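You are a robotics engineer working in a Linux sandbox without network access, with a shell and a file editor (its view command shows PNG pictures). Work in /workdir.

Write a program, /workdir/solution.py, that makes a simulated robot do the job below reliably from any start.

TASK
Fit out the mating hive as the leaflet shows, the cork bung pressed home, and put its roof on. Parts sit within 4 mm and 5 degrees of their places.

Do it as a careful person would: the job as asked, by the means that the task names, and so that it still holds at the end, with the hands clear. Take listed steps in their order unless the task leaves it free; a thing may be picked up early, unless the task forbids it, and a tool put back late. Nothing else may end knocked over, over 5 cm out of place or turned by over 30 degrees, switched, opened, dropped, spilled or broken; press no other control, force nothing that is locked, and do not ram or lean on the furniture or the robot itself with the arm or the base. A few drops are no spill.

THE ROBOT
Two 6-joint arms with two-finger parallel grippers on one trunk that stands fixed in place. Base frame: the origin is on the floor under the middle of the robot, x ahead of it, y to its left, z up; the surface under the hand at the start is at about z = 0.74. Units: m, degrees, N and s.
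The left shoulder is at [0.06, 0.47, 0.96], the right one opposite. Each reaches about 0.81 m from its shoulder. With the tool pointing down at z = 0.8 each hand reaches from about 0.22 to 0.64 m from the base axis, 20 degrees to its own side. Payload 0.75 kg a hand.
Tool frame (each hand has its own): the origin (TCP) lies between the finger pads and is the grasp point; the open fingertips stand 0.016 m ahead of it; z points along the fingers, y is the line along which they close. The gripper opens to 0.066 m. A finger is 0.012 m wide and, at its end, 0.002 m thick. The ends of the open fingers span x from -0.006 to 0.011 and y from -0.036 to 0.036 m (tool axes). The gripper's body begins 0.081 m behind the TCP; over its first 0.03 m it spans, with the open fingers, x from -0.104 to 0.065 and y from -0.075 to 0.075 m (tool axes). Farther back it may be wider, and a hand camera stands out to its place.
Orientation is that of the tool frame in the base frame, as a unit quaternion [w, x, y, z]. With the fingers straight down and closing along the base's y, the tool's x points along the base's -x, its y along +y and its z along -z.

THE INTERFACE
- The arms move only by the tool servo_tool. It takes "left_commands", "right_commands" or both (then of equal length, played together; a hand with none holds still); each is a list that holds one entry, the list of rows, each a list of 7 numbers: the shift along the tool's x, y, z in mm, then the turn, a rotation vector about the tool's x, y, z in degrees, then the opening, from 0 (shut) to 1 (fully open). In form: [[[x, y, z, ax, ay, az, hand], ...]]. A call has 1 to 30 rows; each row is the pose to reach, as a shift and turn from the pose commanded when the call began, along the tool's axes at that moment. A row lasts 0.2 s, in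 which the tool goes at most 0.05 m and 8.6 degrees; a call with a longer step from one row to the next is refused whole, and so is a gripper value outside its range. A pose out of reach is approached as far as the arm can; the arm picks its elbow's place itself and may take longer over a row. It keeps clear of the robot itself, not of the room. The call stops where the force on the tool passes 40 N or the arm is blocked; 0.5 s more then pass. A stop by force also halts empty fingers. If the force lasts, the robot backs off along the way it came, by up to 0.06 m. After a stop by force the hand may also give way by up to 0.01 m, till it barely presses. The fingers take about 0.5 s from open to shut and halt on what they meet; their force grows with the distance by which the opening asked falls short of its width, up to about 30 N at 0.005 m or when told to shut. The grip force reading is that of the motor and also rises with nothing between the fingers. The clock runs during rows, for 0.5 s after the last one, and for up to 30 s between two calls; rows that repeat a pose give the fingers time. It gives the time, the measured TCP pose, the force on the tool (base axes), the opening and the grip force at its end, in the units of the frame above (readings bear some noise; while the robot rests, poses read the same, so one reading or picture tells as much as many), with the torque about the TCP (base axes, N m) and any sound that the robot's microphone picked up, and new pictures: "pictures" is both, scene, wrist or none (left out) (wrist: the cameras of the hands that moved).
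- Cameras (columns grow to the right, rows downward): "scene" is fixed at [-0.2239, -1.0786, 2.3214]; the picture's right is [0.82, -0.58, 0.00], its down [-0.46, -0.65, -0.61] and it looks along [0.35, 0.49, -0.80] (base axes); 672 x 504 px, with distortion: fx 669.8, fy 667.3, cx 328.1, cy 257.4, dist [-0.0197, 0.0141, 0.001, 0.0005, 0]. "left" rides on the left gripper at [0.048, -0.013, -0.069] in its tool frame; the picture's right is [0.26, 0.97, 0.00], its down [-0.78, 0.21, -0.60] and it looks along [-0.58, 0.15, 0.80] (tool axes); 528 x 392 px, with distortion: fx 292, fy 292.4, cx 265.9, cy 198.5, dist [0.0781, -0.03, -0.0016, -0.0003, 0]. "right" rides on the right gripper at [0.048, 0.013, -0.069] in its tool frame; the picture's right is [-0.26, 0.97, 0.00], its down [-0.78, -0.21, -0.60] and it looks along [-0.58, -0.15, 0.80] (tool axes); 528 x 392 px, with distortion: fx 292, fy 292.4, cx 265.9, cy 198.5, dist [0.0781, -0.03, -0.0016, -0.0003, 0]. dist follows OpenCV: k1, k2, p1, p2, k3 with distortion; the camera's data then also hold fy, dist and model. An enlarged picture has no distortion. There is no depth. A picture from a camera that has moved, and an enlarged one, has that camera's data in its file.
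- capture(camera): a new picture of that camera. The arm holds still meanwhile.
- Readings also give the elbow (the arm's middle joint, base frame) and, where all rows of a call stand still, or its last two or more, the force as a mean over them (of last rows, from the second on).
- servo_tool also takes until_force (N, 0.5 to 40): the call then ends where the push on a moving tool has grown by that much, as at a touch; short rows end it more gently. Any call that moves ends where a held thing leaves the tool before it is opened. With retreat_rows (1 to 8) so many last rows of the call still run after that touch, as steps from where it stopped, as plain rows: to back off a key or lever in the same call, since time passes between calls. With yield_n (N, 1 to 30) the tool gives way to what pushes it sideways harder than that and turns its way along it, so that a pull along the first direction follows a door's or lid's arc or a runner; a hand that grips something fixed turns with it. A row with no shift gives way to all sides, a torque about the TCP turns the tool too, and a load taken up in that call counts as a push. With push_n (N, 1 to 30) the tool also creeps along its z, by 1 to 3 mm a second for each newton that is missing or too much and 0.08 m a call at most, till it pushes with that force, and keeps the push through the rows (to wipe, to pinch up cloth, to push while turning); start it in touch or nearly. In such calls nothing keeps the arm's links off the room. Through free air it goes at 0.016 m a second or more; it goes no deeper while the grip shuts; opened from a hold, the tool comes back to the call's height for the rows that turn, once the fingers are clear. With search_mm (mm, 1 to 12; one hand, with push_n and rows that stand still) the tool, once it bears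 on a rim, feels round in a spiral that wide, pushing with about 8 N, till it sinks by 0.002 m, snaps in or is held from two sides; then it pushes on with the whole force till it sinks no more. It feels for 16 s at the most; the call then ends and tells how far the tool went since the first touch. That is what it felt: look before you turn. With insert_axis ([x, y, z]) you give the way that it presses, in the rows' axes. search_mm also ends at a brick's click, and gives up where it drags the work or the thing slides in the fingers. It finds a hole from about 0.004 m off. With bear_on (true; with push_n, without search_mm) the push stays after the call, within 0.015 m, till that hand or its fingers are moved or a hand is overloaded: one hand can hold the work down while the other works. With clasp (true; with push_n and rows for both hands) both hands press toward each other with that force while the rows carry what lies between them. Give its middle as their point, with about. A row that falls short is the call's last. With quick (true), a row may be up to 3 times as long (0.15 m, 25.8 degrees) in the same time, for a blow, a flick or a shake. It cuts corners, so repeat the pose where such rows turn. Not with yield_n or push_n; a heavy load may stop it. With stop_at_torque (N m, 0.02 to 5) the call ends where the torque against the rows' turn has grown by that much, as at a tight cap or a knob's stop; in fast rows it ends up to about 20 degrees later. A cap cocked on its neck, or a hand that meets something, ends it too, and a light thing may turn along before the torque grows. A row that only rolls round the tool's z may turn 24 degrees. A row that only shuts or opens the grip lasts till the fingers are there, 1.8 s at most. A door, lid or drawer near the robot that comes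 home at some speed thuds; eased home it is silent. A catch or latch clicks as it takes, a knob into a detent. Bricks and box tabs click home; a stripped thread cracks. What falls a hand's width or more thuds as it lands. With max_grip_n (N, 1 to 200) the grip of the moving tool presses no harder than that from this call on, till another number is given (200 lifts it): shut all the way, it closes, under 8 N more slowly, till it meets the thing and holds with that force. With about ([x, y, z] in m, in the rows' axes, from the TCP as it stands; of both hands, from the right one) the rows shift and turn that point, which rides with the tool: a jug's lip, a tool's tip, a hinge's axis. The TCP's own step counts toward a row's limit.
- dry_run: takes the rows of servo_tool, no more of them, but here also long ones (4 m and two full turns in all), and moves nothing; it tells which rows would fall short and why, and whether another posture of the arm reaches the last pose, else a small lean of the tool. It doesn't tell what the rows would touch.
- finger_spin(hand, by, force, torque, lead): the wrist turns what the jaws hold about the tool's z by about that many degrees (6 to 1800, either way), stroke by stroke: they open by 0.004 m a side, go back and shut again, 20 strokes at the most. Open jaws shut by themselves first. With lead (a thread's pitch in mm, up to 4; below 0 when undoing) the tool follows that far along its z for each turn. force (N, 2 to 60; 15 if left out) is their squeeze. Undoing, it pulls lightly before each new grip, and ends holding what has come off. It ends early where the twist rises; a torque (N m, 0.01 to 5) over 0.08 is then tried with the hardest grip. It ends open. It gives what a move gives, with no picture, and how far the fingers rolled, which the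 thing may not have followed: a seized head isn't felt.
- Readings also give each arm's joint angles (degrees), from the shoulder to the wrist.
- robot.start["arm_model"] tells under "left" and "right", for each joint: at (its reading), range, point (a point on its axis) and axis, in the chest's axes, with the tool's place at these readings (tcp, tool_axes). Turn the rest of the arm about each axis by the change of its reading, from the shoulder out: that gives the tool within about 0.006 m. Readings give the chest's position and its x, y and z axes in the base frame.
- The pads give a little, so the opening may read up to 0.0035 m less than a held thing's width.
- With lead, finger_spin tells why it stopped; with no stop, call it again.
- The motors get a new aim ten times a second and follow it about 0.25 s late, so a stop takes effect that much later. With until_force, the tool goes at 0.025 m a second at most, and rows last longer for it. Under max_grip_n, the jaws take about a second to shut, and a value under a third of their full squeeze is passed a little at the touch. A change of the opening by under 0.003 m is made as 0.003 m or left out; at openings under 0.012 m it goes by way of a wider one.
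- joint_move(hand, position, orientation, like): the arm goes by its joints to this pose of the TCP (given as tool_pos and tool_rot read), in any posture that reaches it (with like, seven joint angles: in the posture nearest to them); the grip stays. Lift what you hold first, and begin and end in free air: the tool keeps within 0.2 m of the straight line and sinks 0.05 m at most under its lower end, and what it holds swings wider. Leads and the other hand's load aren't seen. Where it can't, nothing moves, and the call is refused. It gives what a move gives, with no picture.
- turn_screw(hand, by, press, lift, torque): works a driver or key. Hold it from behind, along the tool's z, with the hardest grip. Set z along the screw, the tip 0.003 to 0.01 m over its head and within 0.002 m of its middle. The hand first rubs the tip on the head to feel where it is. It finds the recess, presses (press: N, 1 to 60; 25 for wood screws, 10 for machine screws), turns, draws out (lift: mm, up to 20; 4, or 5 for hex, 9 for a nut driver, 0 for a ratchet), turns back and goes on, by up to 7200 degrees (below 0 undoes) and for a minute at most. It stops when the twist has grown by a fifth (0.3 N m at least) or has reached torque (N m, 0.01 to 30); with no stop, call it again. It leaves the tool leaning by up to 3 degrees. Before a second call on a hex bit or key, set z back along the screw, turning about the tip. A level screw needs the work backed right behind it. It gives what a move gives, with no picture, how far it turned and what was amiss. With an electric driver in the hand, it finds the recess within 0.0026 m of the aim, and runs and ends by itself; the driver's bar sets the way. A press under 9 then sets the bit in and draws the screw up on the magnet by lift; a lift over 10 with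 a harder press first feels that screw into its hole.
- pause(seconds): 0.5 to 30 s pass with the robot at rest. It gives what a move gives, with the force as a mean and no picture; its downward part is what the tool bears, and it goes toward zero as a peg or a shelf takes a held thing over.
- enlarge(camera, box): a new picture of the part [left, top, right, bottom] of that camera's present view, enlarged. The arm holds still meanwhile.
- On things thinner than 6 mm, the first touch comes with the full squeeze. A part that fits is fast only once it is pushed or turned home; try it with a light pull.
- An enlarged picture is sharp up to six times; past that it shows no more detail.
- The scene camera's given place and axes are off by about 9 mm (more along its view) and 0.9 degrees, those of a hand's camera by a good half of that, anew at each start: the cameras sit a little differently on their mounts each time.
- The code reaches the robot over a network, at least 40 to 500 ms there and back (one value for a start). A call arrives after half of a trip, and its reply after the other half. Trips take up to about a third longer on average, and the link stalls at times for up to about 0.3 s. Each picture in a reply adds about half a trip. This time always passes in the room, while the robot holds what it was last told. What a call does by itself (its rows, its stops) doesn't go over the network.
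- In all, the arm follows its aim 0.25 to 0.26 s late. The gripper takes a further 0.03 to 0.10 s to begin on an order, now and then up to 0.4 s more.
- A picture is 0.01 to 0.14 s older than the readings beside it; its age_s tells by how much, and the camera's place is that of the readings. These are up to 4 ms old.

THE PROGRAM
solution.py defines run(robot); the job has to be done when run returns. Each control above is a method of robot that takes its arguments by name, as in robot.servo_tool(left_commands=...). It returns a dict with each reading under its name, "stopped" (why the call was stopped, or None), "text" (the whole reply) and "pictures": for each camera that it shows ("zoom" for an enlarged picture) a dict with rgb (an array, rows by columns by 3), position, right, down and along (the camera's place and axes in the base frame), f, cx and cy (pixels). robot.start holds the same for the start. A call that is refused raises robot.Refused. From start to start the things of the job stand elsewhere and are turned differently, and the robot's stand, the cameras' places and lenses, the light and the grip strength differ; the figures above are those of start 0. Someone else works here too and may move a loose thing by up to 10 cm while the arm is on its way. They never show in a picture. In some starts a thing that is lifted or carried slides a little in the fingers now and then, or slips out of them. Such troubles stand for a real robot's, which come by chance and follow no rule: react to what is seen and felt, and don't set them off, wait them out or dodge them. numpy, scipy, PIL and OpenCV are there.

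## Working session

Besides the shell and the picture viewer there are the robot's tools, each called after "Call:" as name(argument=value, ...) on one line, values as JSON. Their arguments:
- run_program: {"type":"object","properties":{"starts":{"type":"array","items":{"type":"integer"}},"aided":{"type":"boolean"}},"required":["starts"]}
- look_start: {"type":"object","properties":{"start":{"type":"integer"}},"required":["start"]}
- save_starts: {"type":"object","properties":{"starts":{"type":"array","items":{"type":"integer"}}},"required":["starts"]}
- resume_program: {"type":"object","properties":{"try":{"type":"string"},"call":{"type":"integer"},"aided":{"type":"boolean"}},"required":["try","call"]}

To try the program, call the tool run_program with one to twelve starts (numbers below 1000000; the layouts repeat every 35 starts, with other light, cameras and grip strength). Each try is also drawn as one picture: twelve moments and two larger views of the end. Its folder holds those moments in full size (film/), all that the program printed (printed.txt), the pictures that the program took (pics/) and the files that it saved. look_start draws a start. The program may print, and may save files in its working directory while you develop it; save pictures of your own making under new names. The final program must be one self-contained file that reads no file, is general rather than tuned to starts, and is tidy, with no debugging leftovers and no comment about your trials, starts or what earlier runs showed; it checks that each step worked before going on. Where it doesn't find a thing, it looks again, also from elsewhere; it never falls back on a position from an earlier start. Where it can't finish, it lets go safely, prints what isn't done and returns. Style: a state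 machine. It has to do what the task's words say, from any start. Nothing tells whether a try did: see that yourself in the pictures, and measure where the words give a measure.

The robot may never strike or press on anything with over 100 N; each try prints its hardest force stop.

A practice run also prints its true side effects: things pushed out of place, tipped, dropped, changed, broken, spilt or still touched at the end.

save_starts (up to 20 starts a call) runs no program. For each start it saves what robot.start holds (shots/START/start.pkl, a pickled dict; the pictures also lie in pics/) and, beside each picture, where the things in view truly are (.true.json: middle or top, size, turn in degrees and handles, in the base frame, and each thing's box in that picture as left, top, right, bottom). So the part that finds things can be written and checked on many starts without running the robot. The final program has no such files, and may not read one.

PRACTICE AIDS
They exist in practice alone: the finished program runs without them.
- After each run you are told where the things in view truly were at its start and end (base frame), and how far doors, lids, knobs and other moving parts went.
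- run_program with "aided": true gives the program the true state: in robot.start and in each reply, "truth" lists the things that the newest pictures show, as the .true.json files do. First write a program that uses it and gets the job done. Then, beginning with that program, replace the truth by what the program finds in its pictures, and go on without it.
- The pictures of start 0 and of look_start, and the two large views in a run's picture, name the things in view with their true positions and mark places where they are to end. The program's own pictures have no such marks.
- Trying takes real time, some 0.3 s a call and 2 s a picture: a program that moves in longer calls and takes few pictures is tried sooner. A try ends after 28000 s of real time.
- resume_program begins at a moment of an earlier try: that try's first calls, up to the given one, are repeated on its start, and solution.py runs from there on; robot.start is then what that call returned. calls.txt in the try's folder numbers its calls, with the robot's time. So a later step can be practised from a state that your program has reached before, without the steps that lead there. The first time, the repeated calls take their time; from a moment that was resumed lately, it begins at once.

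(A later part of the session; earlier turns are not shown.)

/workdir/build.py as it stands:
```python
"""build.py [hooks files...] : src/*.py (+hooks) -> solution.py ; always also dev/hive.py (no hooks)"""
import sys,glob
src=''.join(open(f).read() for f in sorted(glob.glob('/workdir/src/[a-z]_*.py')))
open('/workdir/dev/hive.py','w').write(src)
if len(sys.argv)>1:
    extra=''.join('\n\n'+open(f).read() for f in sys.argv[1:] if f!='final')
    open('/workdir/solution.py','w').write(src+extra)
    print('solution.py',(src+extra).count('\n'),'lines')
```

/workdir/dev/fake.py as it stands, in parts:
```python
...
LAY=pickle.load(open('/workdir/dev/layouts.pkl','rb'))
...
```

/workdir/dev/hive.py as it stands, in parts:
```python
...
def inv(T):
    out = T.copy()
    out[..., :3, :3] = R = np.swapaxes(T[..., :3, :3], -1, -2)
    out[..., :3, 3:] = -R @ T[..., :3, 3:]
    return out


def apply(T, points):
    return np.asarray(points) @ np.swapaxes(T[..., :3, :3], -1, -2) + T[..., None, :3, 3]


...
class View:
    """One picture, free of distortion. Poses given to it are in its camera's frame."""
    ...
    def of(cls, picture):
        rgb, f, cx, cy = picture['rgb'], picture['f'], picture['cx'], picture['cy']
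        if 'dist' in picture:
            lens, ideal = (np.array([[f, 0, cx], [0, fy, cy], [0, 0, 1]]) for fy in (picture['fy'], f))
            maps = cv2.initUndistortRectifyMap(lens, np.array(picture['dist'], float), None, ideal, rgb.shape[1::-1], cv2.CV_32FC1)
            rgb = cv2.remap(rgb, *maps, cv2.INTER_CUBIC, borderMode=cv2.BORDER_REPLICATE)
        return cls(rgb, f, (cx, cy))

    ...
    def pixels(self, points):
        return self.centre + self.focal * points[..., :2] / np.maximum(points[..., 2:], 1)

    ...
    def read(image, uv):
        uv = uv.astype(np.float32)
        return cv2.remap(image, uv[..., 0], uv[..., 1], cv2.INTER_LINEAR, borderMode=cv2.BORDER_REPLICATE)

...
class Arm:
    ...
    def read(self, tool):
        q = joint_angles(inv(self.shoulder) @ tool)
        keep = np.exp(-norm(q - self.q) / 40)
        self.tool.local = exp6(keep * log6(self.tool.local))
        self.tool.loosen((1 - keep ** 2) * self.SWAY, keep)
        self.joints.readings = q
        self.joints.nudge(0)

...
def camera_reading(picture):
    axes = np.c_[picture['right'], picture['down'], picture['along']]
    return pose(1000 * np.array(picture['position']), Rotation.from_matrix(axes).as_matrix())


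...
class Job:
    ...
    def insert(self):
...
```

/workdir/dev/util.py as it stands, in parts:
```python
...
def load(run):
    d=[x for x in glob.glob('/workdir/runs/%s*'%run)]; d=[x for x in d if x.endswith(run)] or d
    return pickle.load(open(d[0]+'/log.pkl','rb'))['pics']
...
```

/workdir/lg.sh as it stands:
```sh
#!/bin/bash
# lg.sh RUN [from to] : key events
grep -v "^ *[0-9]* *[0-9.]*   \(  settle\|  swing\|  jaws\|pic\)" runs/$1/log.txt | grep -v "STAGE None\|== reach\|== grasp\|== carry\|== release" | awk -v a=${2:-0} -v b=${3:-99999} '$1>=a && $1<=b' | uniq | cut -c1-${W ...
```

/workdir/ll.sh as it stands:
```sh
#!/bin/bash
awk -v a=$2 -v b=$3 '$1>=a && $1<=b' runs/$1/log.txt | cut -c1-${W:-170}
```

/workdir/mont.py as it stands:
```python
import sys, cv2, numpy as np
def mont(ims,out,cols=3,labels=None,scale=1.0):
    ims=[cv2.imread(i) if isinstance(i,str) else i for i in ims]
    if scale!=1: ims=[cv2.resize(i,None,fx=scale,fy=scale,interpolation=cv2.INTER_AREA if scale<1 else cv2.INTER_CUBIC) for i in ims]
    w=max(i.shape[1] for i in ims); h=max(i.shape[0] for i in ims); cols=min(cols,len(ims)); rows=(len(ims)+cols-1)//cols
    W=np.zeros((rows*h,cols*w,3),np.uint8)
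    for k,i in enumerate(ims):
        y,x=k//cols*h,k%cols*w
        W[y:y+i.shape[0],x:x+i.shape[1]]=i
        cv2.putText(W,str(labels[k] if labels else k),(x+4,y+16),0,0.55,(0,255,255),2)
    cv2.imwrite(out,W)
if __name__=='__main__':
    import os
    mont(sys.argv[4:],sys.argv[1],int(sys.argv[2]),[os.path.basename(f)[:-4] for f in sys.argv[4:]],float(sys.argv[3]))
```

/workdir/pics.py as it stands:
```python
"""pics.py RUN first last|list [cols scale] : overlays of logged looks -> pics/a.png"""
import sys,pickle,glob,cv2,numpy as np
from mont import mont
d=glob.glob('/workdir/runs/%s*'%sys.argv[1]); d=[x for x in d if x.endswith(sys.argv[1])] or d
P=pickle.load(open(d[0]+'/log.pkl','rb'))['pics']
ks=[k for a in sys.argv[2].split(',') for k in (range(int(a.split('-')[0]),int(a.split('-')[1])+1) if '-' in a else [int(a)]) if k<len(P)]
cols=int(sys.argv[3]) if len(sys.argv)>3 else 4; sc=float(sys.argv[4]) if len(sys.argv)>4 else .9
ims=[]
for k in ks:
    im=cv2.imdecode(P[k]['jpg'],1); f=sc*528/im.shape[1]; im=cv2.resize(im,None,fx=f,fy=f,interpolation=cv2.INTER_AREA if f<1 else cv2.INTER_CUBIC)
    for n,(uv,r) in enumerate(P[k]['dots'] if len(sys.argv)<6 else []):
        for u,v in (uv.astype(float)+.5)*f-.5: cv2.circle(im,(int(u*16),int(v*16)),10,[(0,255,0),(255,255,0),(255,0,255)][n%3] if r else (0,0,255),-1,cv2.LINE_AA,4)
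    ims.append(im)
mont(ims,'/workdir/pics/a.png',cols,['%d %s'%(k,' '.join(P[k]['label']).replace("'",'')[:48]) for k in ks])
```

```bash
cd /workdir && W=200 ./ll.sh 017_start121 446 480 | cut -c1-190; W=200 ./lg.sh 017_start121 120 200
```

```text
 446 1082.3   pic 157 left box True 0.77/1 0.77/0 len 1555 moved [-0.1 -0.2  0.1 -0.1 -0.1 -0.1] vs truth [ 3.6 -3.6  0.2] tilt 0/0
 446 1082.3   pic 157 left frame True 0.82/9 0.57/4 len 263 moved [ 0.5  1.  -2.6 -0.5  0.1 -0.1] vs truth [ 5.5 -3.6  0.1] tilt 0/4
 446 1082.3 RELEASED frame off [ 1.3 -0.1  0.5 -0.5  3.5 -0. ] TRUE [0.1 0.2 1. ] tilt 0 yaw 0 
 446 1082.3 PLAN slide 21.1 R90>(330,-83) L45>air R35>block R4>box (11.4s)
 446 1082.3 STAGE None 
 446 1082.3 PLAN slide 21.1 R90>(330,-83) L45>air R35>block R4>box (10.2s)
 446 1082.3 == reach slide 
 448 1115.6     swing right off [-0.  -0.1  0.   0.5 -0.2 -0.5] 
 449 1115.6   pic 158 right slide True 0.79/4 0.80/0 len 129 moved [-0.4 -0.9 -2.   0.2  0.2  0. ] vs truth [ 2.1 -3.2  0.7] tilt 71/71
 449 1115.6 == grasp slide 
 451 1118.0   pic 159 right slide True 0.79/1 0.78/1 len 153 moved [-0.   0.1 -0.2  0.1  0.  -0.1] vs truth [ 2.1 -3.3  0.7] tilt 71/71
 451 1118.0     settle right miss 1.4 
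 454 1123.3     settle right miss 0.9 
 455 1124.7     jaws right 0 -> 48.7 force 32.6 
 458 1128.4   pic 160 right slide True 0.80/0 0.80/0 len 135 moved [ 0.1  0.4  0.4 -0.1 -0.1 -0.1] vs truth [ 1.9 -3.   0.3] tilt 71/71
 458 1128.4   in hand [-0.4  0.  -0.5  0.1 -0.1  0.1] 
 458 1128.4 == carry slide 
 460 1136.8     swing left off [-0.1  0.  -0.1  0.2  0.4 -0.1] 
 461 1144.0     swing right off [ 0.1  0.1  0.   0.6  0.2 -0.2] 
 461 1144.0 == insert slide 
 462 1144.0   pic 161 right slide True 0.73/1 0.73/0 len 135 moved [-0.   0.2  0.4  0.3  0.   0.3] vs truth [ 2.7 -2.9 -0.3] tilt 72/72
 464 1148.2     settle right miss 1.2 
 465 1149.7   lower -1.5 height 0.7 at [ 0.4  0.2  0.2 -0.3  0.1 -0.1] 
 465 1149.7 == release slide 
 466 1151.5 TEXT heard: thud
 466 1151.5     jaws right 55 -> 54.9 force 0.0 
 469 1156.8     jaws right 66 -> 65.8 force 0.0 
 470 1156.8   pic 162 right slide False 0.23/1 0.47/6 len 133 moved [0. 0. 0. 0. 0. 0.] vs truth [119.  -20.8 694.5] tilt 66/72
 471 1161.4     swing right off [ 0.2  0.1  0.1 -0.2 -0.3  0.3] 
 472 1161.4   pic 163 right slide False 0.14/11 0.34/25 len 459 moved [0. 0. 0. 0. 0. 0.] vs truth [119.  -20.8 694.5] tilt 66/72
 472 1161.4 == recover slide Lost(slide)
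 473 1165.0 == seek slide 
 474 1167.2     swing right off [-0.2 -0.3  0.5  0.3 -0.3 -0.5] 
 475 1167.2   pic 164 right slide False 0.16/11 0.40/18 len 453 moved [0. 0. 0. 0. 0. 0.] vs truth [119.  -20.8 694.5] tilt 66/72
 476 1172.6     swing right off [ 0.3  0.2 -0.  -0.3  0.1  0.4] 
 477 1172.6   pic 165 right box True 0.67/1 0.67/0 len 1268 moved [ 0.5 -0.7 -0.3 -0.1 -0.1  0.2] vs truth [ 3.4 -3.4  0.2] tilt 0/0
 477 1172.6 look_down [330.  -83.8 440.    0.    0. ] missing [slide] (2.6s)
 478 1178.1     swing right off [ 0.1 -0.1 -0.3 -0.3  0.2  0.2] 
 479 1178.1 look_down [330.  -83.8 340.   25.    0. ] missing [slide] 
 480 1184.9     swing right off [-0.  -0.1  0.7 -0.1 -0.1  0. ] 
 121  318.9   lower -1.5 height 0.4 at [-1.3 -1.5  0.2 -0.1  0.4  0. ] 
 121  318.9   gate 40.0 True height 0.4 at [-1.3 -1.5  0.2 -0.1  0.4  0. ] (3.2s)
 127  325.2 RELEASED float off [-1.3 -1.7  0.1 -0.  -0.3  0.1] TRUE [-1.5 -2.3  0.4] tilt 0 yaw -35 
 127  325.2 PLAN float 3.1 R35>feeder 
 127  325.2 STAGE (array([ 420., -220.]), ['cork']) (15.6s)
 127  325.2 PLAN float 3.1 R35>feeder 
 138  360.4   in hand [-0.5  0.  -0.1 -0.2 -0.7  0.2] 
 141  378.8 == insert float 
 150  391.4   lower 33.0 height 31.3 at [-0.6 -0.4 31.3  0.1  0.  -0.1] 
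 154  397.4   lower -1.5 height 0.5 at [ 0.8 -1.8  0.4 -0.1  0.1 -0.3] 
 154  397.4   gate 40.0 True height 0.5 at [ 0.8 -1.8  0.4 -0.1  0.1 -0.3] (3.3s)
 160  404.1 RELEASED float off [ 0.7 -1.8  0.4 -0.1 -0.2 -0.2] TRUE [-1.7 -0.6  0.7] tilt 0 yaw -35 
 160  404.1 PLAN excluder 70.0 L35>air R45>box (7.3s)
 160  404.1 PLAN excluder 70.0 L35>air R45>box (6.9s)
 160  404.1 PLAN excluder 11.9 L35>air R24>box (2.5s)
 160  404.1 PLAN excluder 11.9 L35>air R24>box (2.6s)
 160  404.1 PLAN excluder 11.9 L35>air R24>box (2.3s)
 160  404.1 PLAN excluder 11.9 L35>air R24>box (2.4s)
 160  404.1 PLAN excluder 11.9 L35>air R24>box (2.3s)
 160  404.1 PLAN excluder 11.9 L35>air R24>box (2.4s)
 160  404.1 STAGE (array([ 460., -340.]), ['cork']) (41.9s)
 160  404.1 PLAN cork 0.0 R0>(390,-660) 
 164  443.5 == recover cork Lost(cork)
 165  446.6 == seek cork 
 167  448.9 PLAN excluder 69.8 L35>air R45>box (8.2s)
 167  448.9 PLAN excluder 69.8 L35>air R45>box (7.4s)
 167  448.9 PLAN excluder 11.9 L35>air R24>box (2.9s)
 167  448.9 PLAN excluder 11.9 L35>air R24>box (2.6s)
 167  448.9 PLAN excluder 11.9 L35>air R24>box (2.7s)
 167  448.9 PLAN excluder 11.9 L35>air R24>box (2.5s)
 167  448.9 PLAN excluder 11.9 L35>air R24>box (2.6s)
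 167  448.9 PLAN excluder 11.9 L35>air R24>box (2.8s)
 167  448.9 PLAN excluder 11.9 L35>air R24>box (2.7s)
 167  448.9 PLAN excluder 11.9 L35>air R24>box (2.5s)
 167  448.9 STAGE (array([ 460., -340.]), ['cork']) (45.1s)
 167  448.9 PLAN cork 0.0 R0>(390,-660) 
 171  485.8 == recover cork Lost(cork)
 172  489.1 == seek cork 
 174  491.4 PLAN excluder 43.4 L35>air R45>box (2.6s)
 174  491.4 PLAN excluder 43.4 L35>air R45>box (2.9s)
 174  491.4 PLAN excluder 11.9 L35>air R24>box (2.9s)
 174  491.4 PLAN excluder 11.9 L35>air R24>box (2.7s)
 174  491.4 PLAN excluder 11.9 L35>air R24>box (2.8s)
 174  491.4 PLAN excluder 11.9 L35>air R24>box (2.7s)
 174  491.4 PLAN excluder 11.9 L35>air R24>box (2.6s)
 174  491.4 PLAN excluder 11.9 L35>air R24>box (2.7s)
 174  491.4 STAGE (array([ 500., -340.]), []) (31.6s)
 182  534.1 == drag box 
 188  547.2 RELEASED box off [ 0.1 -0.1  0.   0.   0.2 -0.5]  
 188  547.2 PLAN excluder 11.9 L35>air R24>box (2.8s)
 188  547.2 PLAN excluder 11.9 L35>air R24>box (3.6s)
 200  582.3   in hand [-0.3  0.   0.1 -0.1  0.7  0. ] 
```

```bash
cd /workdir && python3 pics.py 017_start121 160-163 4 0.7; cp pics/a.png pics/b.png; python3 pics.py 017_start120 29,30,33,38 4 0.7; python3 -c "
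import cv2,numpy as np
a=cv2.imread('pics/b.png');b=cv2.imread('pics/a.png');cv2.imwrite('pics/a.png',np.vstack([a,b]))"; W=200 ./ll.sh 017_start121 160 174 | grep -v PLAN | cut -c1-190
```

```text
 160  404.1   pic 68 left box True 0.72/1 0.73/0 len 1223 moved [ 0.1 -0.2 -0.1 -0.  -0.  -0. ] vs truth [ 1.3 -4.8  0.3] tilt 0/0
 160  404.1   pic 68 left feeder True 0.77/1 0.69/0 len 441 moved [-0.  -0.  -0.1  0.  -0.  -0. ] vs truth [ 1.4 -5.  -0.8] tilt 0/1
 160  404.1   pic 68 left float True 0.64/1 0.64/0 len 77 moved [-0.2 -1.  -1.  -0.1  0.1 -0.1] vs truth [ 1.4 -4.3 -0.4] tilt 0/1
 160  404.1 RELEASED float off [ 0.7 -1.8  0.4 -0.1 -0.2 -0.2] TRUE [-1.7 -0.6  0.7] tilt 0 yaw -35 
 160  404.1 STAGE (array([ 460., -340.]), ['cork']) (41.9s)
 160  404.1 == reach cork 
 161  441.1     swing right off [-0.   0.2 -0.4 -0.2  0.4  0.1] 
 162  441.1   pic 69 right cork True 0.47/7 0.46/1 len 235 moved [-1.7 -3.9 -0.3 -0.1 -0.  -0.3] vs truth [ 1.4 -3.5 -0.3] tilt 0/0
 162  441.1 == grasp cork 
 164  443.5   pic 70 right cork False 0.42/0 0.42/0 len 239 moved [0. 0. 0. 0. 0. 0.] vs truth [ 1.4 -3.5 -0.3] tilt 0/0
 164  443.5 == recover cork Lost(cork)
 165  446.6 == seek cork 
 166  448.9     swing right off [ 0.  -0.1  0.1 -0.1 -0.2  0.1] 
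 167  448.9   pic 71 right cork True 0.55/1 0.55/0 len 243 moved [-4.  -1.7 -0.1  0.   0.   0.1] vs truth [ 3.5 -2.9 -0.2] tilt 0/0
 167  448.9 STAGE (array([ 460., -340.]), ['cork']) (45.1s)
 167  448.9 == reach cork 
 168  483.4     swing right off [ 0.1  0.1 -0.2  0.1  0.2  0.1] 
 169  483.4   pic 72 right cork True 0.46/0 0.46/0 len 243 moved [-0.1 -0.3 -0.1 -0.   0.   0.1] vs truth [ 3.5 -2.9 -0.2] tilt 0/0
 169  483.4 == grasp cork 
 171  485.8   pic 73 right cork False 0.39/1 0.39/0 len 239 moved [0. 0. 0. 0. 0. 0.] vs truth [ 3.5 -2.9 -0.2] tilt 0/0
 171  485.8 == recover cork Lost(cork)
 172  489.1 == seek cork 
 173  491.4     swing right off [-0.  -0.1  0.3 -0.   0.3  0.1] 
 174  491.4   pic 74 right cork True 0.54/0 0.54/0 len 243 moved [-1.8 -0.9 -0.1 -0.   0.   0.3] vs truth [ 4.6 -2.4 -0.2] tilt 0/0
 174  491.4 STAGE (array([ 500., -340.]), []) (31.6s)
 174  491.4 == reach box 
```

View /workdir/pics/a.png

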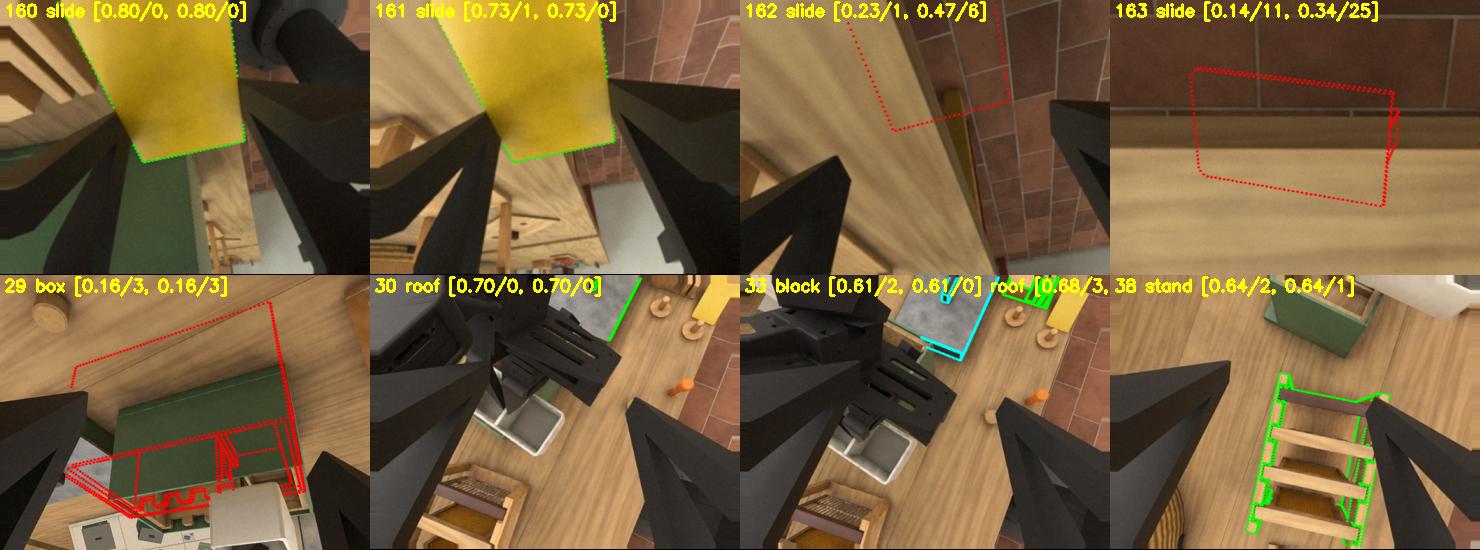

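```bash
cd /workdir && ls shots | sort -n | tr '\n' ' '; ls shots/0/pics; python3 - <<'E'
import json
d=json.load(open('shots/16/pics/000_scene.true.json'))
print(type(d), d.keys() if isinstance(d,dict) else '')
for t in (d if isinstance(d,list) else d.get('things',[])): print({k:v for k,v in t.items() if k!='box'})
E
cat dev/truth.py; cat dev/fake.py
```

```text
0 1 2 3 4 5 6 7 8 9 10 11 12 13 14 15 16 17 18 19 43 70 71 73 75 80 81 000_left.json
000_left.png
000_left.true.json
000_right.json
000_right.png
000_right.true.json
000_scene.json
000_scene.png
000_scene.true.json
<class 'dict'> dict_keys(['time_s', 'things'])
{'name': 'hive box', 'centre': [0.656, -0.116, 0.805], 'size': [0.216, 0.169, 0.131], 'yaw': 172.0, 'tilt': 0, 'foot_top_z': [0.74, 0.871]}
{'name': 'comb frame', 'centre': [0.51, 0.179, 0.814], 'size': [0.016, 0.129, 0.1], 'yaw': -90.0, 'tilt': 0, 'foot_top_z': [0.764, 0.864]}
{'name': 'comb frame', 'centre': [0.51, 0.129, 0.814], 'size': [0.016, 0.129, 0.1], 'yaw': -90.0, 'tilt': 0, 'foot_top_z': [0.764, 0.864]}
{'name': 'comb frame', 'centre': [0.51, 0.079, 0.814], 'size': [0.016, 0.129, 0.1], 'yaw': -90.0, 'tilt': 0, 'foot_top_z': [0.764, 0.864]}
{'name': 'queen excluder', 'centre': [0.511, 0.029, 0.809], 'size': [0.016, 0.129, 0.109], 'yaw': -90.0, 'tilt': 0, 'foot_top_z': [0.755, 0.864]}
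{'name': 'syrup feeder', 'centre': [0.489, -0.333, 0.762], 'size': [0.054, 0.112, 0.044], 'yaw': -88.0, 'tilt': 0, 'foot_top_z': [0.74, 0.784]}
{'name': 'feeder float', 'centre': [0.38, -0.378, 0.758], 'size': [0.044, 0.044, 0.036], 'yaw': -35.0, 'tilt': 0, 'foot_top_z': [0.74, 0.776]}
{'name': 'feeder float', 'centre': [0.446, -0.213, 0.758], 'size': [0.044, 0.044, 0.036], 'yaw': 145.0, 'tilt': 0, 'foot_top_z': [0.74, 0.776]}
{'name': 'entrance slide', 'centre': [0.367, -0.478, 0.744], 'size': [0.05, 0.026, 0.084], 'yaw': 176.0, 'tilt': 71, 'foot_top_z': [0.719, 0.77]}
{'name': 'crown board', 'centre': [0.522, 0.373, 0.752], 'size': [0.206, 0.129, 0.024], 'yaw': 38.0, 'tilt': 0, 'foot_top_z': [0.74, 0.764]}
{'name': 'queen cage', 'centre': [0.728, -0.29, 0.773], 'size': [0.022, 0.022, 0.067], 'yaw': 85.0, 'tilt': 0, 'foot_top_z': [0.74, 0.807]}
{'name': 'hive roof', 'centre': [0.67, -0.532, 0.771], 'size': [0.241, 0.164, 0.062], 'yaw': -69.0, 'tilt': 0, 'foot_top_z': [0.74, 0.802]}
{'name': 'cork bung', 'centre': [0.433, -0.145, 0.751], 'size': [0.03, 0.03, 0.022], 'yaw': 74.0, 'tilt': 0, 'foot_top_z': [0.74, 0.761]}
{'name': 'frame stand', 'centre': [0.51, 0.104, 0.802], 'size': [0.2, 0.139, 0.125], 'yaw': -90.0, 'tilt': 0, 'foot_top_z': [0.74, 0.865]}
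NAMES={'hive box':'box','frame stand':'stand','syrup feeder':'feeder','feeder float':'float','entrance slide':'slide','crown board':'crown board','queen cage':'cage','hive roof':'roof','cork bung':'cork','slotted block':'block','comb frame':'frame','queen excluder':'excluder'}
CENTRE={'box':(0,-15,65.25),'stand':(0,0,62.25),'feeder':(0,0,22),'float':(0,0,18),'slide':(0,-13,42),'crown board':(0,0,11.9),'cage':(0,0,33.5),'roof':(0,0,31),'cork':(0,0,10.8),'block':(0,0,17.5),'frame':(0,0,-50.15),'excluder':(0,0,-54.5)}
def true_pose(t):
    n=NAMES[t['name']]; tilt=t['tilt']
    if n=='slide' and tilt==90: tilt=-90
    return shift(*np.array(t['centre'])*1000)@turn('z',t['yaw'])@turn('x',tilt if tilt and abs(tilt)>20 else 0)@shift(*-np.array(CENTRE[n],float))
from util import *
import types
LAY=pickle.load(open('/workdir/dev/layouts.pkl','rb'))
def populate(cell,truth):
    for t in sorted(truth,key=lambda t:t['name']!='frame stand'):
        n=NAMES[t['name']]; T=true_pose(t)
        free=[x for x in cell.things if x.name==n and not x.known]
        if not free or any(x.name==n and x.known and norm(x.pose[:3,3]-T[:3,3])<15 for x in cell.things): continue
        if n in('frame','excluder') and cell.stand.known: free[0].rest(Site(cell.stand,inv(cell.stand.pose)@T,(111,13)),1)
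        else: free[0].rest(Site(None,T,()),1)
    cell.bound_room()
def make(s):
    robot=types.SimpleNamespace(start=pickle.load(open(f'/workdir/shots/{s}/start.pkl','rb')))
    cell=Cell(robot); truth=list(LAY[s]); names=[t['name'] for t in truth]
    if 'frame stand' not in names: truth.append(dict(name='frame stand',centre=[.5,.22,.802],yaw=-90,tilt=0))
    populate(cell,truth)
    for k,x in enumerate([t for t in cell.things if t.name in('frame','excluder')]):
        if not x.known:
            for sl in STAND_SLOTS[::1 if x.name=='frame' else -1]:
                if all(norm(y.local[:3,3]-(sl,0,BAR_TOP))>15 for y in cell.things if y.parent is cell.stand): x.rest(Site(cell.stand,shift(sl,0,BAR_TOP),(111,13)),1); break
    for x in cell.things:
        if not x.known:
            for X,Y in [(370,-470),(400,-420),(350,-560),(410,-560),(330,-400),(330,-640),(330,-250),(330,-120),(450,-350),(330,-480),(340,-540),(420,-640),(400,-760)]:
                T=shift(X,Y,BENCH)@turn('z',-90)
                if clearance(apply(T,x.shape.probes),0.,cell.bodies())>12: x.rest(Site(None,T,()),1); break
    return cell
def lean(g): return np.degrees(np.arccos(-g.tool[2,2]))
def show(legs):
    if not legs: return 'NONE'
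    f=lambda l:'%s%d>%s'%(l.arm.side[0].upper(),round(lean(l.grip)),'air' if l.site.gates is None else l.site.base.name if l.site.base else '(%d,%d)'%tuple(l.site.local[:2,3]))
    return ' '.join(map(f,legs))
```

```bash
cd /workdir && cat dev/util.py; cat > dev/t_edge.py <<'E'
from util import *
from fake import LAY
import sys
sys.path.insert(0,'/workdir')
from mont import mont
ims=[];labs=[]
for s in map(int,sys.argv[1:]):
    st=pickle.load(open(f'/workdir/shots/{s}/start.pkl','rb'))
    p=st['pictures']['scene']; v=View.of(p); C=camera_reading(p)
    x,y=np.meshgrid(np.arange(900,100,-4.),np.arange(900,-1000,-4.),indexing='ij')
    uv=v.pixels(apply(inv(C),np.dstack([x,y,np.full(x.shape,740.)])))
    im=np.ascontiguousarray(View.read(v.rgb,uv)[...,::-1])
    for X in (200,250,300,350): cv2.line(im,(0,int((900-X)/4)),(30,int((900-X)/4)),(0,255,0) if X==300 else (255,255,0),1); cv2.line(im,(200,int((900-X)/4)),(230,int((900-X)/4)),(0,255,0) if X==300 else (255,255,0),1)
    ims.append(im); labs.append(str(s))
mont(ims,'/workdir/pics/a.png',4,labs)
E
python3 build.py; cd dev && python3 t_edge.py 0 1 2 3 4 5 6 7 8 9 10 11 12 13 14 15 16 17 18 19
```

```text
import sys,pickle,time; sys.path[:0]=['/workdir','/workdir/dev']
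from hive import *
from mont import mont
np.set_printoptions(precision=2,suppress=True,linewidth=170)
NAMES={'hive box':'box','frame stand':'stand','syrup feeder':'feeder','feeder float':'float','entrance slide':'slide','crown board':'crown board','queen cage':'cage','hive roof':'roof','cork bung':'cork','slotted block':'block','comb frame':'frame','queen excluder':'excluder'}
def draw(view,shape,M,bodies=(),im=None,col=(0,255,0),k=1):
    if im is None: im=cv2.resize(np.ascontiguousarray(view.rgb[...,::-1]).astype(np.uint8),None,fx=k,fy=k,interpolation=cv2.INTER_CUBIC)
    idx=view.samples(shape,M,bodies)
    for u,v in (view.pixels(apply(M,shape.points[idx]))+.5)*k-.5: cv2.circle(im,(int(u*16),int(v*16)),12,col,-1,cv2.LINE_AA,4)
    return im
exec(open('/workdir/dev/truth.py').read())
import glob
def load(run):
    d=[x for x in glob.glob('/workdir/runs/%s*'%run)]; d=[x for x in d if x.endswith(run)] or d
    return pickle.load(open(d[0]+'/log.pkl','rb'))['pics']
def view_of(p): return View(cv2.imdecode(p['jpg'],1)[...,::-1].copy(),p['focal'],p['centre'])
def crop(im,k,u,v,w,h): return im[int(v*k):int((v+h)*k),int(u*k):int((u+w)*k)]
```

View /workdir/pics/a.png

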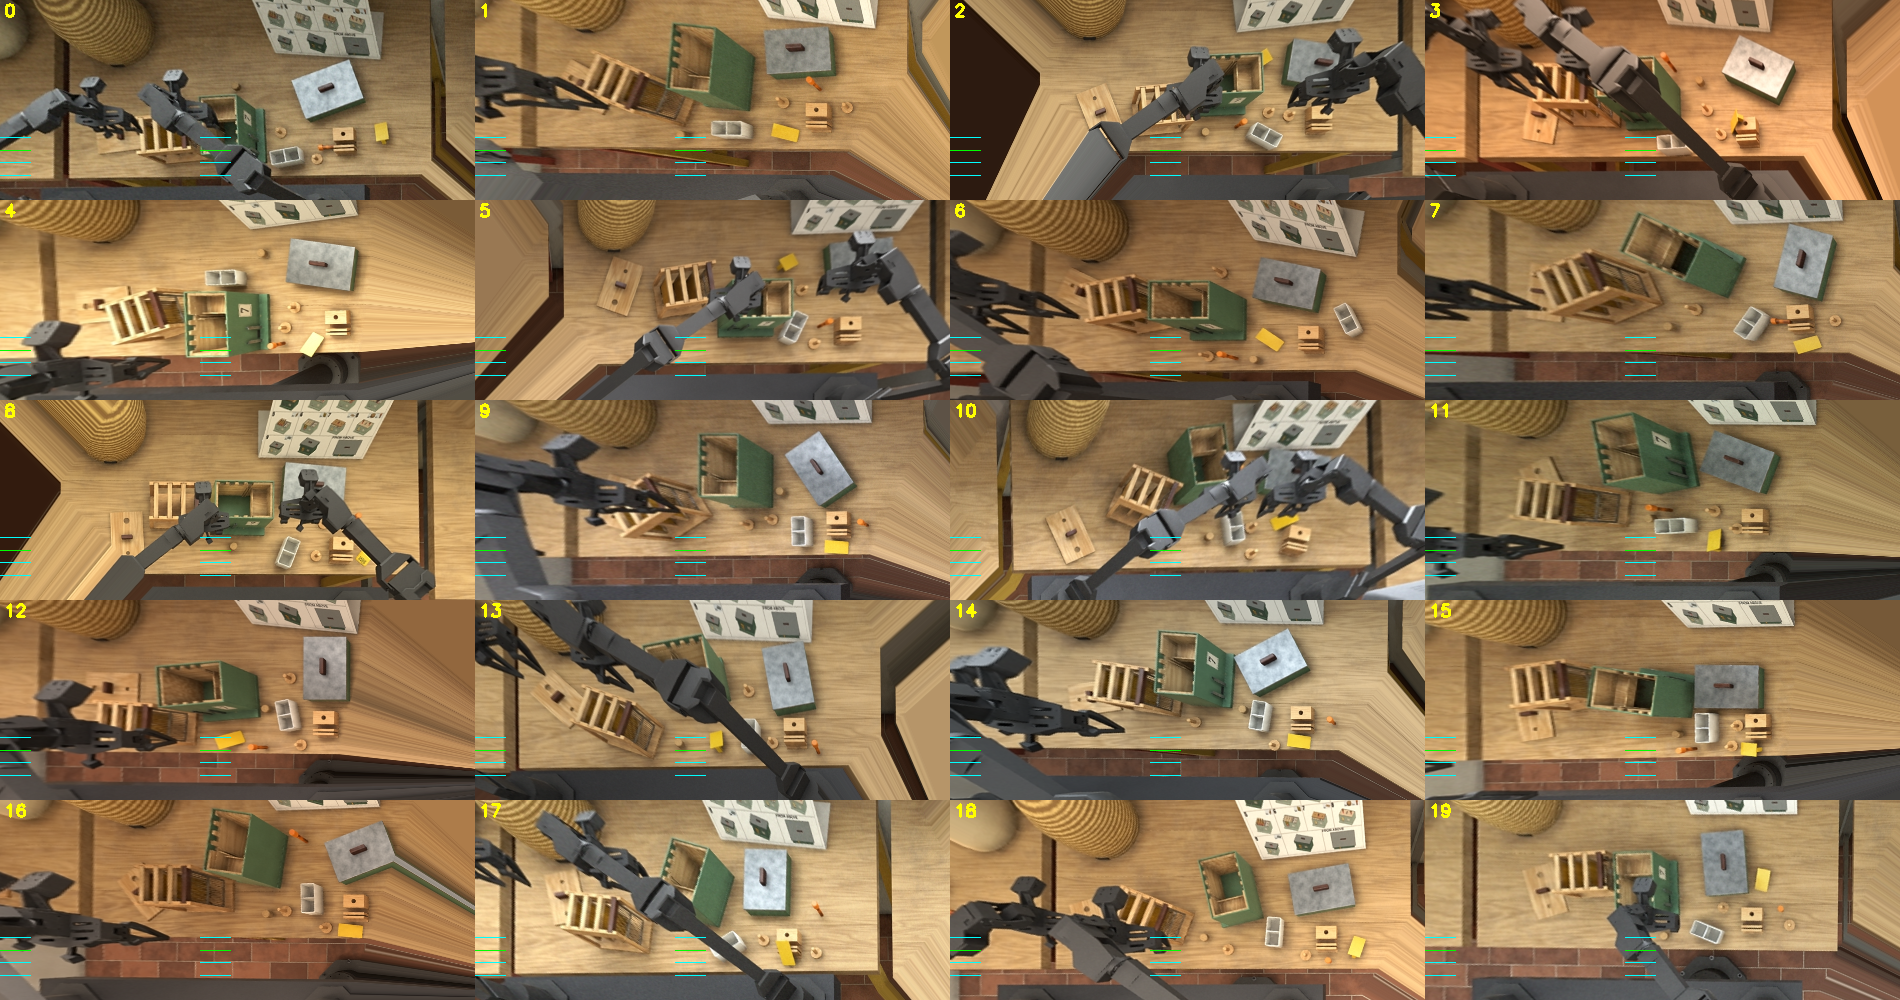

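```bash
cd /workdir; ./sm.py 017 107 | cut -c1-1500; grep -n "roof" runs/017_start107/log.txt | grep -v pic | sed -n '1,12p' | cut -c1-160
```

```text
107: feed@70(1.3,0d|2.7) floa floa@128(1.2,0d|2.5) excl fram fram fram x5 slid slid@456(1.3,4d|1.6) slid*1 <512 R crown board Lost(crown board)> crow crow*3 cork cage [686 STOPPED servo_tool stopped in row 5 (right hand): the held] [686 TEXT stopped in row 5 (right hand): the held thing left th] <686 R roof Stopped('stopped in row 5 (right hand): the held thing> roof@740(7.0,1d|2.1) roof@783(7.0,1d|2.1) roof@827(3.6,5d|8.0) x6 roof*1@1009(3.3,4d|8.0) roof@1051(3.3,5d|8.0) roof@1092(3.2,5d|8.0) roof@1146(2.5,5d|8.7) x5
4:   5    7.4 FOUND roof [ 626.4 -548.5  740. ] vs truth [12.4 -1.6  0. ] tilt 0/0
853: 675 1399.4 PLAN roof 0.3 R12>box 
855: 675 1399.4 PLAN roof 0.3 R12>box 
856: 675 1399.4 == reach roof 
859: 678 1413.3 == grasp roof 
866: 686 1426.9 == recover roof Stopped('stopped in row 5 (right hand): the held thing left the tool; the commanded pose is now the measured one')
867: 687 1429.5 == seek roof 
870: 689 1432.9 PLAN roof 0.3 R12>box 
872: 689 1432.9 PLAN roof 0.3 R12>box 
873: 689 1432.9 == reach roof 
876: 691 1437.3 == grasp roof 
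883: 701 1452.0 == carry roof 
```

```bash
cd /workdir && W=190 ./ll.sh 017_start107 689 750 | grep -v "swing\|STAGE"; tail -8 runs/017_start107/log.txt | cut -c1-170; grep -c . runs/017_start107/log.txt
```

```text
 689 1432.9   pic 223 right roof True 0.70/2 0.70/1 len 1913 moved [ 0.1  1.3 -0.4  0.3 -0.2 -0.5] vs truth [10.   4.8 -0.5] tilt 0/0
 689 1432.9 PLAN roof 0.3 R12>box 
 689 1432.9 PLAN roof 0.3 R12>box 
 689 1432.9 == reach roof 
 691 1437.3   pic 224 right roof True 0.79/8 0.79/4 len 598 moved [ 0.1 -0.7 -0.5 -0.3  0.2  0.2] vs truth [10.1  5.  -0.5] tilt 0/0
 691 1437.3 == grasp roof 
 693 1439.8   pic 225 right roof True 0.76/1 0.76/1 len 486 moved [-0.1 -0.  -0.  -0.1  0.1 -0. ] vs truth [10.1  5.  -0.5] tilt 0/0
 694 1441.9     settle right miss 1.1 
 697 1446.7     settle right miss 0.9 
 698 1448.2     jaws right 0 -> 15.6 force 25.6 
 701 1452.0   pic 226 right roof True 0.64/1 0.64/0 len 371 moved [-0.2  0.1  0.3 -0.1 -0.  -0.2] vs truth [10.2  5.4  0.1] tilt 0/0
 701 1452.0   in hand [-0.2 -0.1 -0.3 -0.1  0.   0.2] 
 701 1452.0 == carry roof 
 703 1463.6 == insert roof 
 705 1466.6     settle right miss 1.1 
 706 1466.6   pic 227 left box True 0.71/0 0.73/3 len 965 moved [-0.5  0.1 -0.1  0.   0.1 -0.1] vs truth [6.6 3.3 0.4] tilt 0/0
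 706 1466.6   pic 227 left roof True 0.75/8 0.75/6 len 1418 moved [-3.8 -5.1 -1.7 -0.2  0.2 -0.6] vs truth [10.5  2.6 -3.6] tilt 0/0
 707 1466.6   pic 228 right box None len 0 moved [0. 0. 0. 0. 0. 0.] vs truth [6.1 3.9 0.4] tilt 0/0
 707 1466.6   pic 228 right roof True 0.65/2 0.62/0 len 380 moved [ 0.3  0.1  0.4  0.  -0.   0.1] vs truth [10.6  2.9 -2.5] tilt 0/0
 711 1474.4     settle right miss 1.0 
 711 1474.4     settle right miss 1.0 
 712 1474.4   pic 229 left box True 0.76/1 0.76/1 len 813 moved [-0.2 -0.2  0.1 -0.1  0.  -0. ] vs truth [6.1 4.  0.4] tilt 0/0
 712 1474.4   pic 229 left roof True 0.76/1 0.76/0 len 1417 moved [ 0.1 -0.3 -0.2 -0.  -0.  -0. ] vs truth [10.8  2.7 -3.6] tilt 1/0
 713 1474.4   pic 230 right box None len 0 moved [0. 0. 0. 0. 0. 0.] vs truth [6.1 4.  0.4] tilt 0/0
 713 1474.4   pic 230 right roof True 0.66/2 0.62/0 len 375 moved [ 0.1  0.1  0.2  0.  -0.   0. ] vs truth [10.4  2.8 -3.2] tilt 1/0
 719 1484.7     settle right miss 0.8 
 720 1486.5   lower 20.0 height 20.2 at [ 0.6  0.2 19.5  0.1 -0.2 -0.1] 
 721 1486.5   pic 231 left box True 0.81/2 0.82/2 len 878 moved [-0.2 -0.2  0.2 -0.1  0.   0. ] vs truth [6.  4.  0.4] tilt 0/0
 721 1486.5   pic 231 left roof True 0.76/2 0.76/0 len 1429 moved [-0.2 -0.6 -0.5 -0.1  0.3 -0.2] vs truth [11.   3.1 -3.9] tilt 1/0
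 722 1486.5   pic 232 right box None len 0 moved [0. 0. 0. 0. 0. 0.] vs truth [6.  4.1 0.4] tilt 0/0
 722 1486.5   pic 232 right roof True 0.66/4 0.64/0 len 376 moved [ 0.1  0.1  0.3  0.1 -0.   0.1] vs truth [10.7  3.5 -3.3] tilt 1/0
 723 1490.2   lower 15.5 height 18.2 at [ 1.1 -0.3 17.6 -0.1 -0.2 -0. ] 
 723 1490.2   gate 27.0 True height 18.2 at [ 1.1 -0.3 17.6 -0.1 -0.2 -0. ] (3.3s)
 725 1493.0     settle right miss 1.1 
 726 1493.0   pic 233 left box True 0.77/1 0.60/5 len 442 moved [-0.1  0.   0.1  0.  -0.   0. ] vs truth [6.  4.1 0.4] tilt 0/0
 726 1493.0   pic 233 left roof True 0.75/5 0.75/1 len 1442 moved [ 0.1 -0.2 -0.6  0.  -0.1 -0.1] vs truth [11.3  2.9 -3.9] tilt 1/0
 727 1493.0   pic 234 right box None len 0 moved [0. 0. 0. 0. 0. 0.] vs truth [6.  4.1 0.4] tilt 0/0
 727 1493.0   pic 234 right roof True 0.64/3 0.63/0 len 380 moved [ 0.   0.1  0.2  0.  -0.   0. ] vs truth [11.5  3.5 -3.6] tilt 1/0
 730 1498.9     settle right miss 0.9 
 731 1500.8   lower 2.5 height 5.7 at [ 0.5 -0.8  5.  -0.2 -0.2  0.1] 
 732 1500.8   pic 235 left box True 0.74/1 0.73/1 len 562 moved [ 0.2 -0.   0.1  0.  -0.   0. ] vs truth [6.  4.1 0.4] tilt 0/0
 732 1500.8   pic 235 left roof True 0.75/7 0.75/1 len 1486 moved [-0.1 -1.  -1.  -1.   0.1 -0.1] vs truth [11.8  3.1 -4.8] tilt 1/1
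 733 1500.8   pic 236 right box None len 0 moved [0. 0. 0. 0. 0. 0.] vs truth [6.  4.1 0.4] tilt 0/0
 733 1500.8   pic 236 right roof True 0.64/5 0.70/1 len 387 moved [ 0.1  0.2  0.3  0.1 -0.   0.1] vs truth [11.5  3.5 -5.6] tilt 1/1
 734 1504.3   lower -1.5 height 4.7 at [ 0.3 -1.8  3.4 -0.5 -0.3 -0.1] 
 734 1504.3   gate 9.5 True height 4.7 at [ 0.3 -1.8  3.4 -0.5 -0.3 -0.1] 
 734 1504.3 == release roof 
 735 1506.1     jaws right 22 -> 21.8 force 0.0 
 738 1511.6     jaws right 66 -> 65.9 force 0.2 
 739 1511.6   pic 237 right box None len 0 moved [0. 0. 0. 0. 0. 0.] vs truth [6.  4.2 0.4] tilt 0/0
 739 1511.6   pic 237 right roof True 0.79/12 0.79/3 len 644 moved [-2.1 -4.8 -4.5 -0.5  0.6 -0.5] vs truth [12.1  3.4 -3.7] tilt 0/1
 740 1511.6   pic 238 left box True 0.72/1 0.73/2 len 555 moved [-0.1  0.2  0.2  0.1 -0.   0. ] vs truth [6.  4.1 0.4] tilt 0/0
 740 1511.6   pic 238 left roof True 0.75/6 0.75/0 len 1637 moved [-0.2  0.  -1.1 -0.1 -0.1 -0.2] vs truth [12.1  3.3 -4.7] tilt 0/1
 740 1511.6 RELEASED roof off [-2.1 -4.5 -4.9 -0.5  0.5 -0.7] TRUE [ 0.5 -2.   0.2] tilt 0 yaw 0 
 740 1511.6 PLAN roof 0.6 R24>box 
 740 1511.6 PLAN roof 0.6 R24>box 
 740 1511.6 == reach roof 
 743 1521.5   pic 239 right box None len 0 moved [0. 0. 0. 0. 0. 0.] vs truth [6.  4.2 0.4] tilt 0/0
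 743 1521.5   pic 239 right roof True 0.74/6 0.74/0 len 561 moved [-0.3 -0.1  0.4  0.4  0.1  0. ] vs truth [12.1  3.2 -4.7] tilt 0/1
 743 1521.5 == grasp roof 
 745 1524.5   pic 240 right roof True 0.73/3 0.72/0 len 516 moved [0.2 0.2 0.3 0.1 0.  0. ] vs truth [12.1  3.3 -4.7] tilt 0/1
 745 1524.5     settle right miss 1.2 
 750 1533.0     settle right miss 1.3 
1232 2264.3   pic 390 right box None len 0 moved [0. 0. 0. 0. 0. 0.] vs truth [6.1 2.9 0.3] tilt 0/0
1232 2264.3   pic 390 right roof True 0.77/12 0.77/3 len 466 moved [-1.4 -5.3 -4.  -0.6  0.3 -0.7] vs truth [11.5  2.  -3.6] tilt 0/1
1233 2264.3   pic 391 left box True 0.76/0 0.76/0 len 312 moved [ 0.1  0.1  0.1 -0.  -0.   0. ] vs truth [6.1 2.9 0.3] tilt 0/0
1233 2264.3   pic 391 left roof True 0.45/11 0.66/2 len 1905 moved [ 2.4  5.5  1.   0.8 -0.6  0.6] vs truth [ 6.4  3.9 -2.7] tilt 0/0
1233 2264.3 RELEASED roof off [ 1.2  0.4 -2.8  0.2 -0.3 -0.2] TRUE [-0.5 -1.   0.2] tilt 0 yaw 0 
1233 2264.3 == finish roof 
1234 2272.2     swing left off [ 0.7  0.2  0.1 -0.2 -0.1  0.8] 
1236 2279.7     swing right off [-0.5 -0.3  0.1  0.4  0.2 -0.5] 
1531
```

```bash
cd /workdir && python3 pics.py 017_start107 227,235,238,391 2 1.4
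```

```text
(no output)
```

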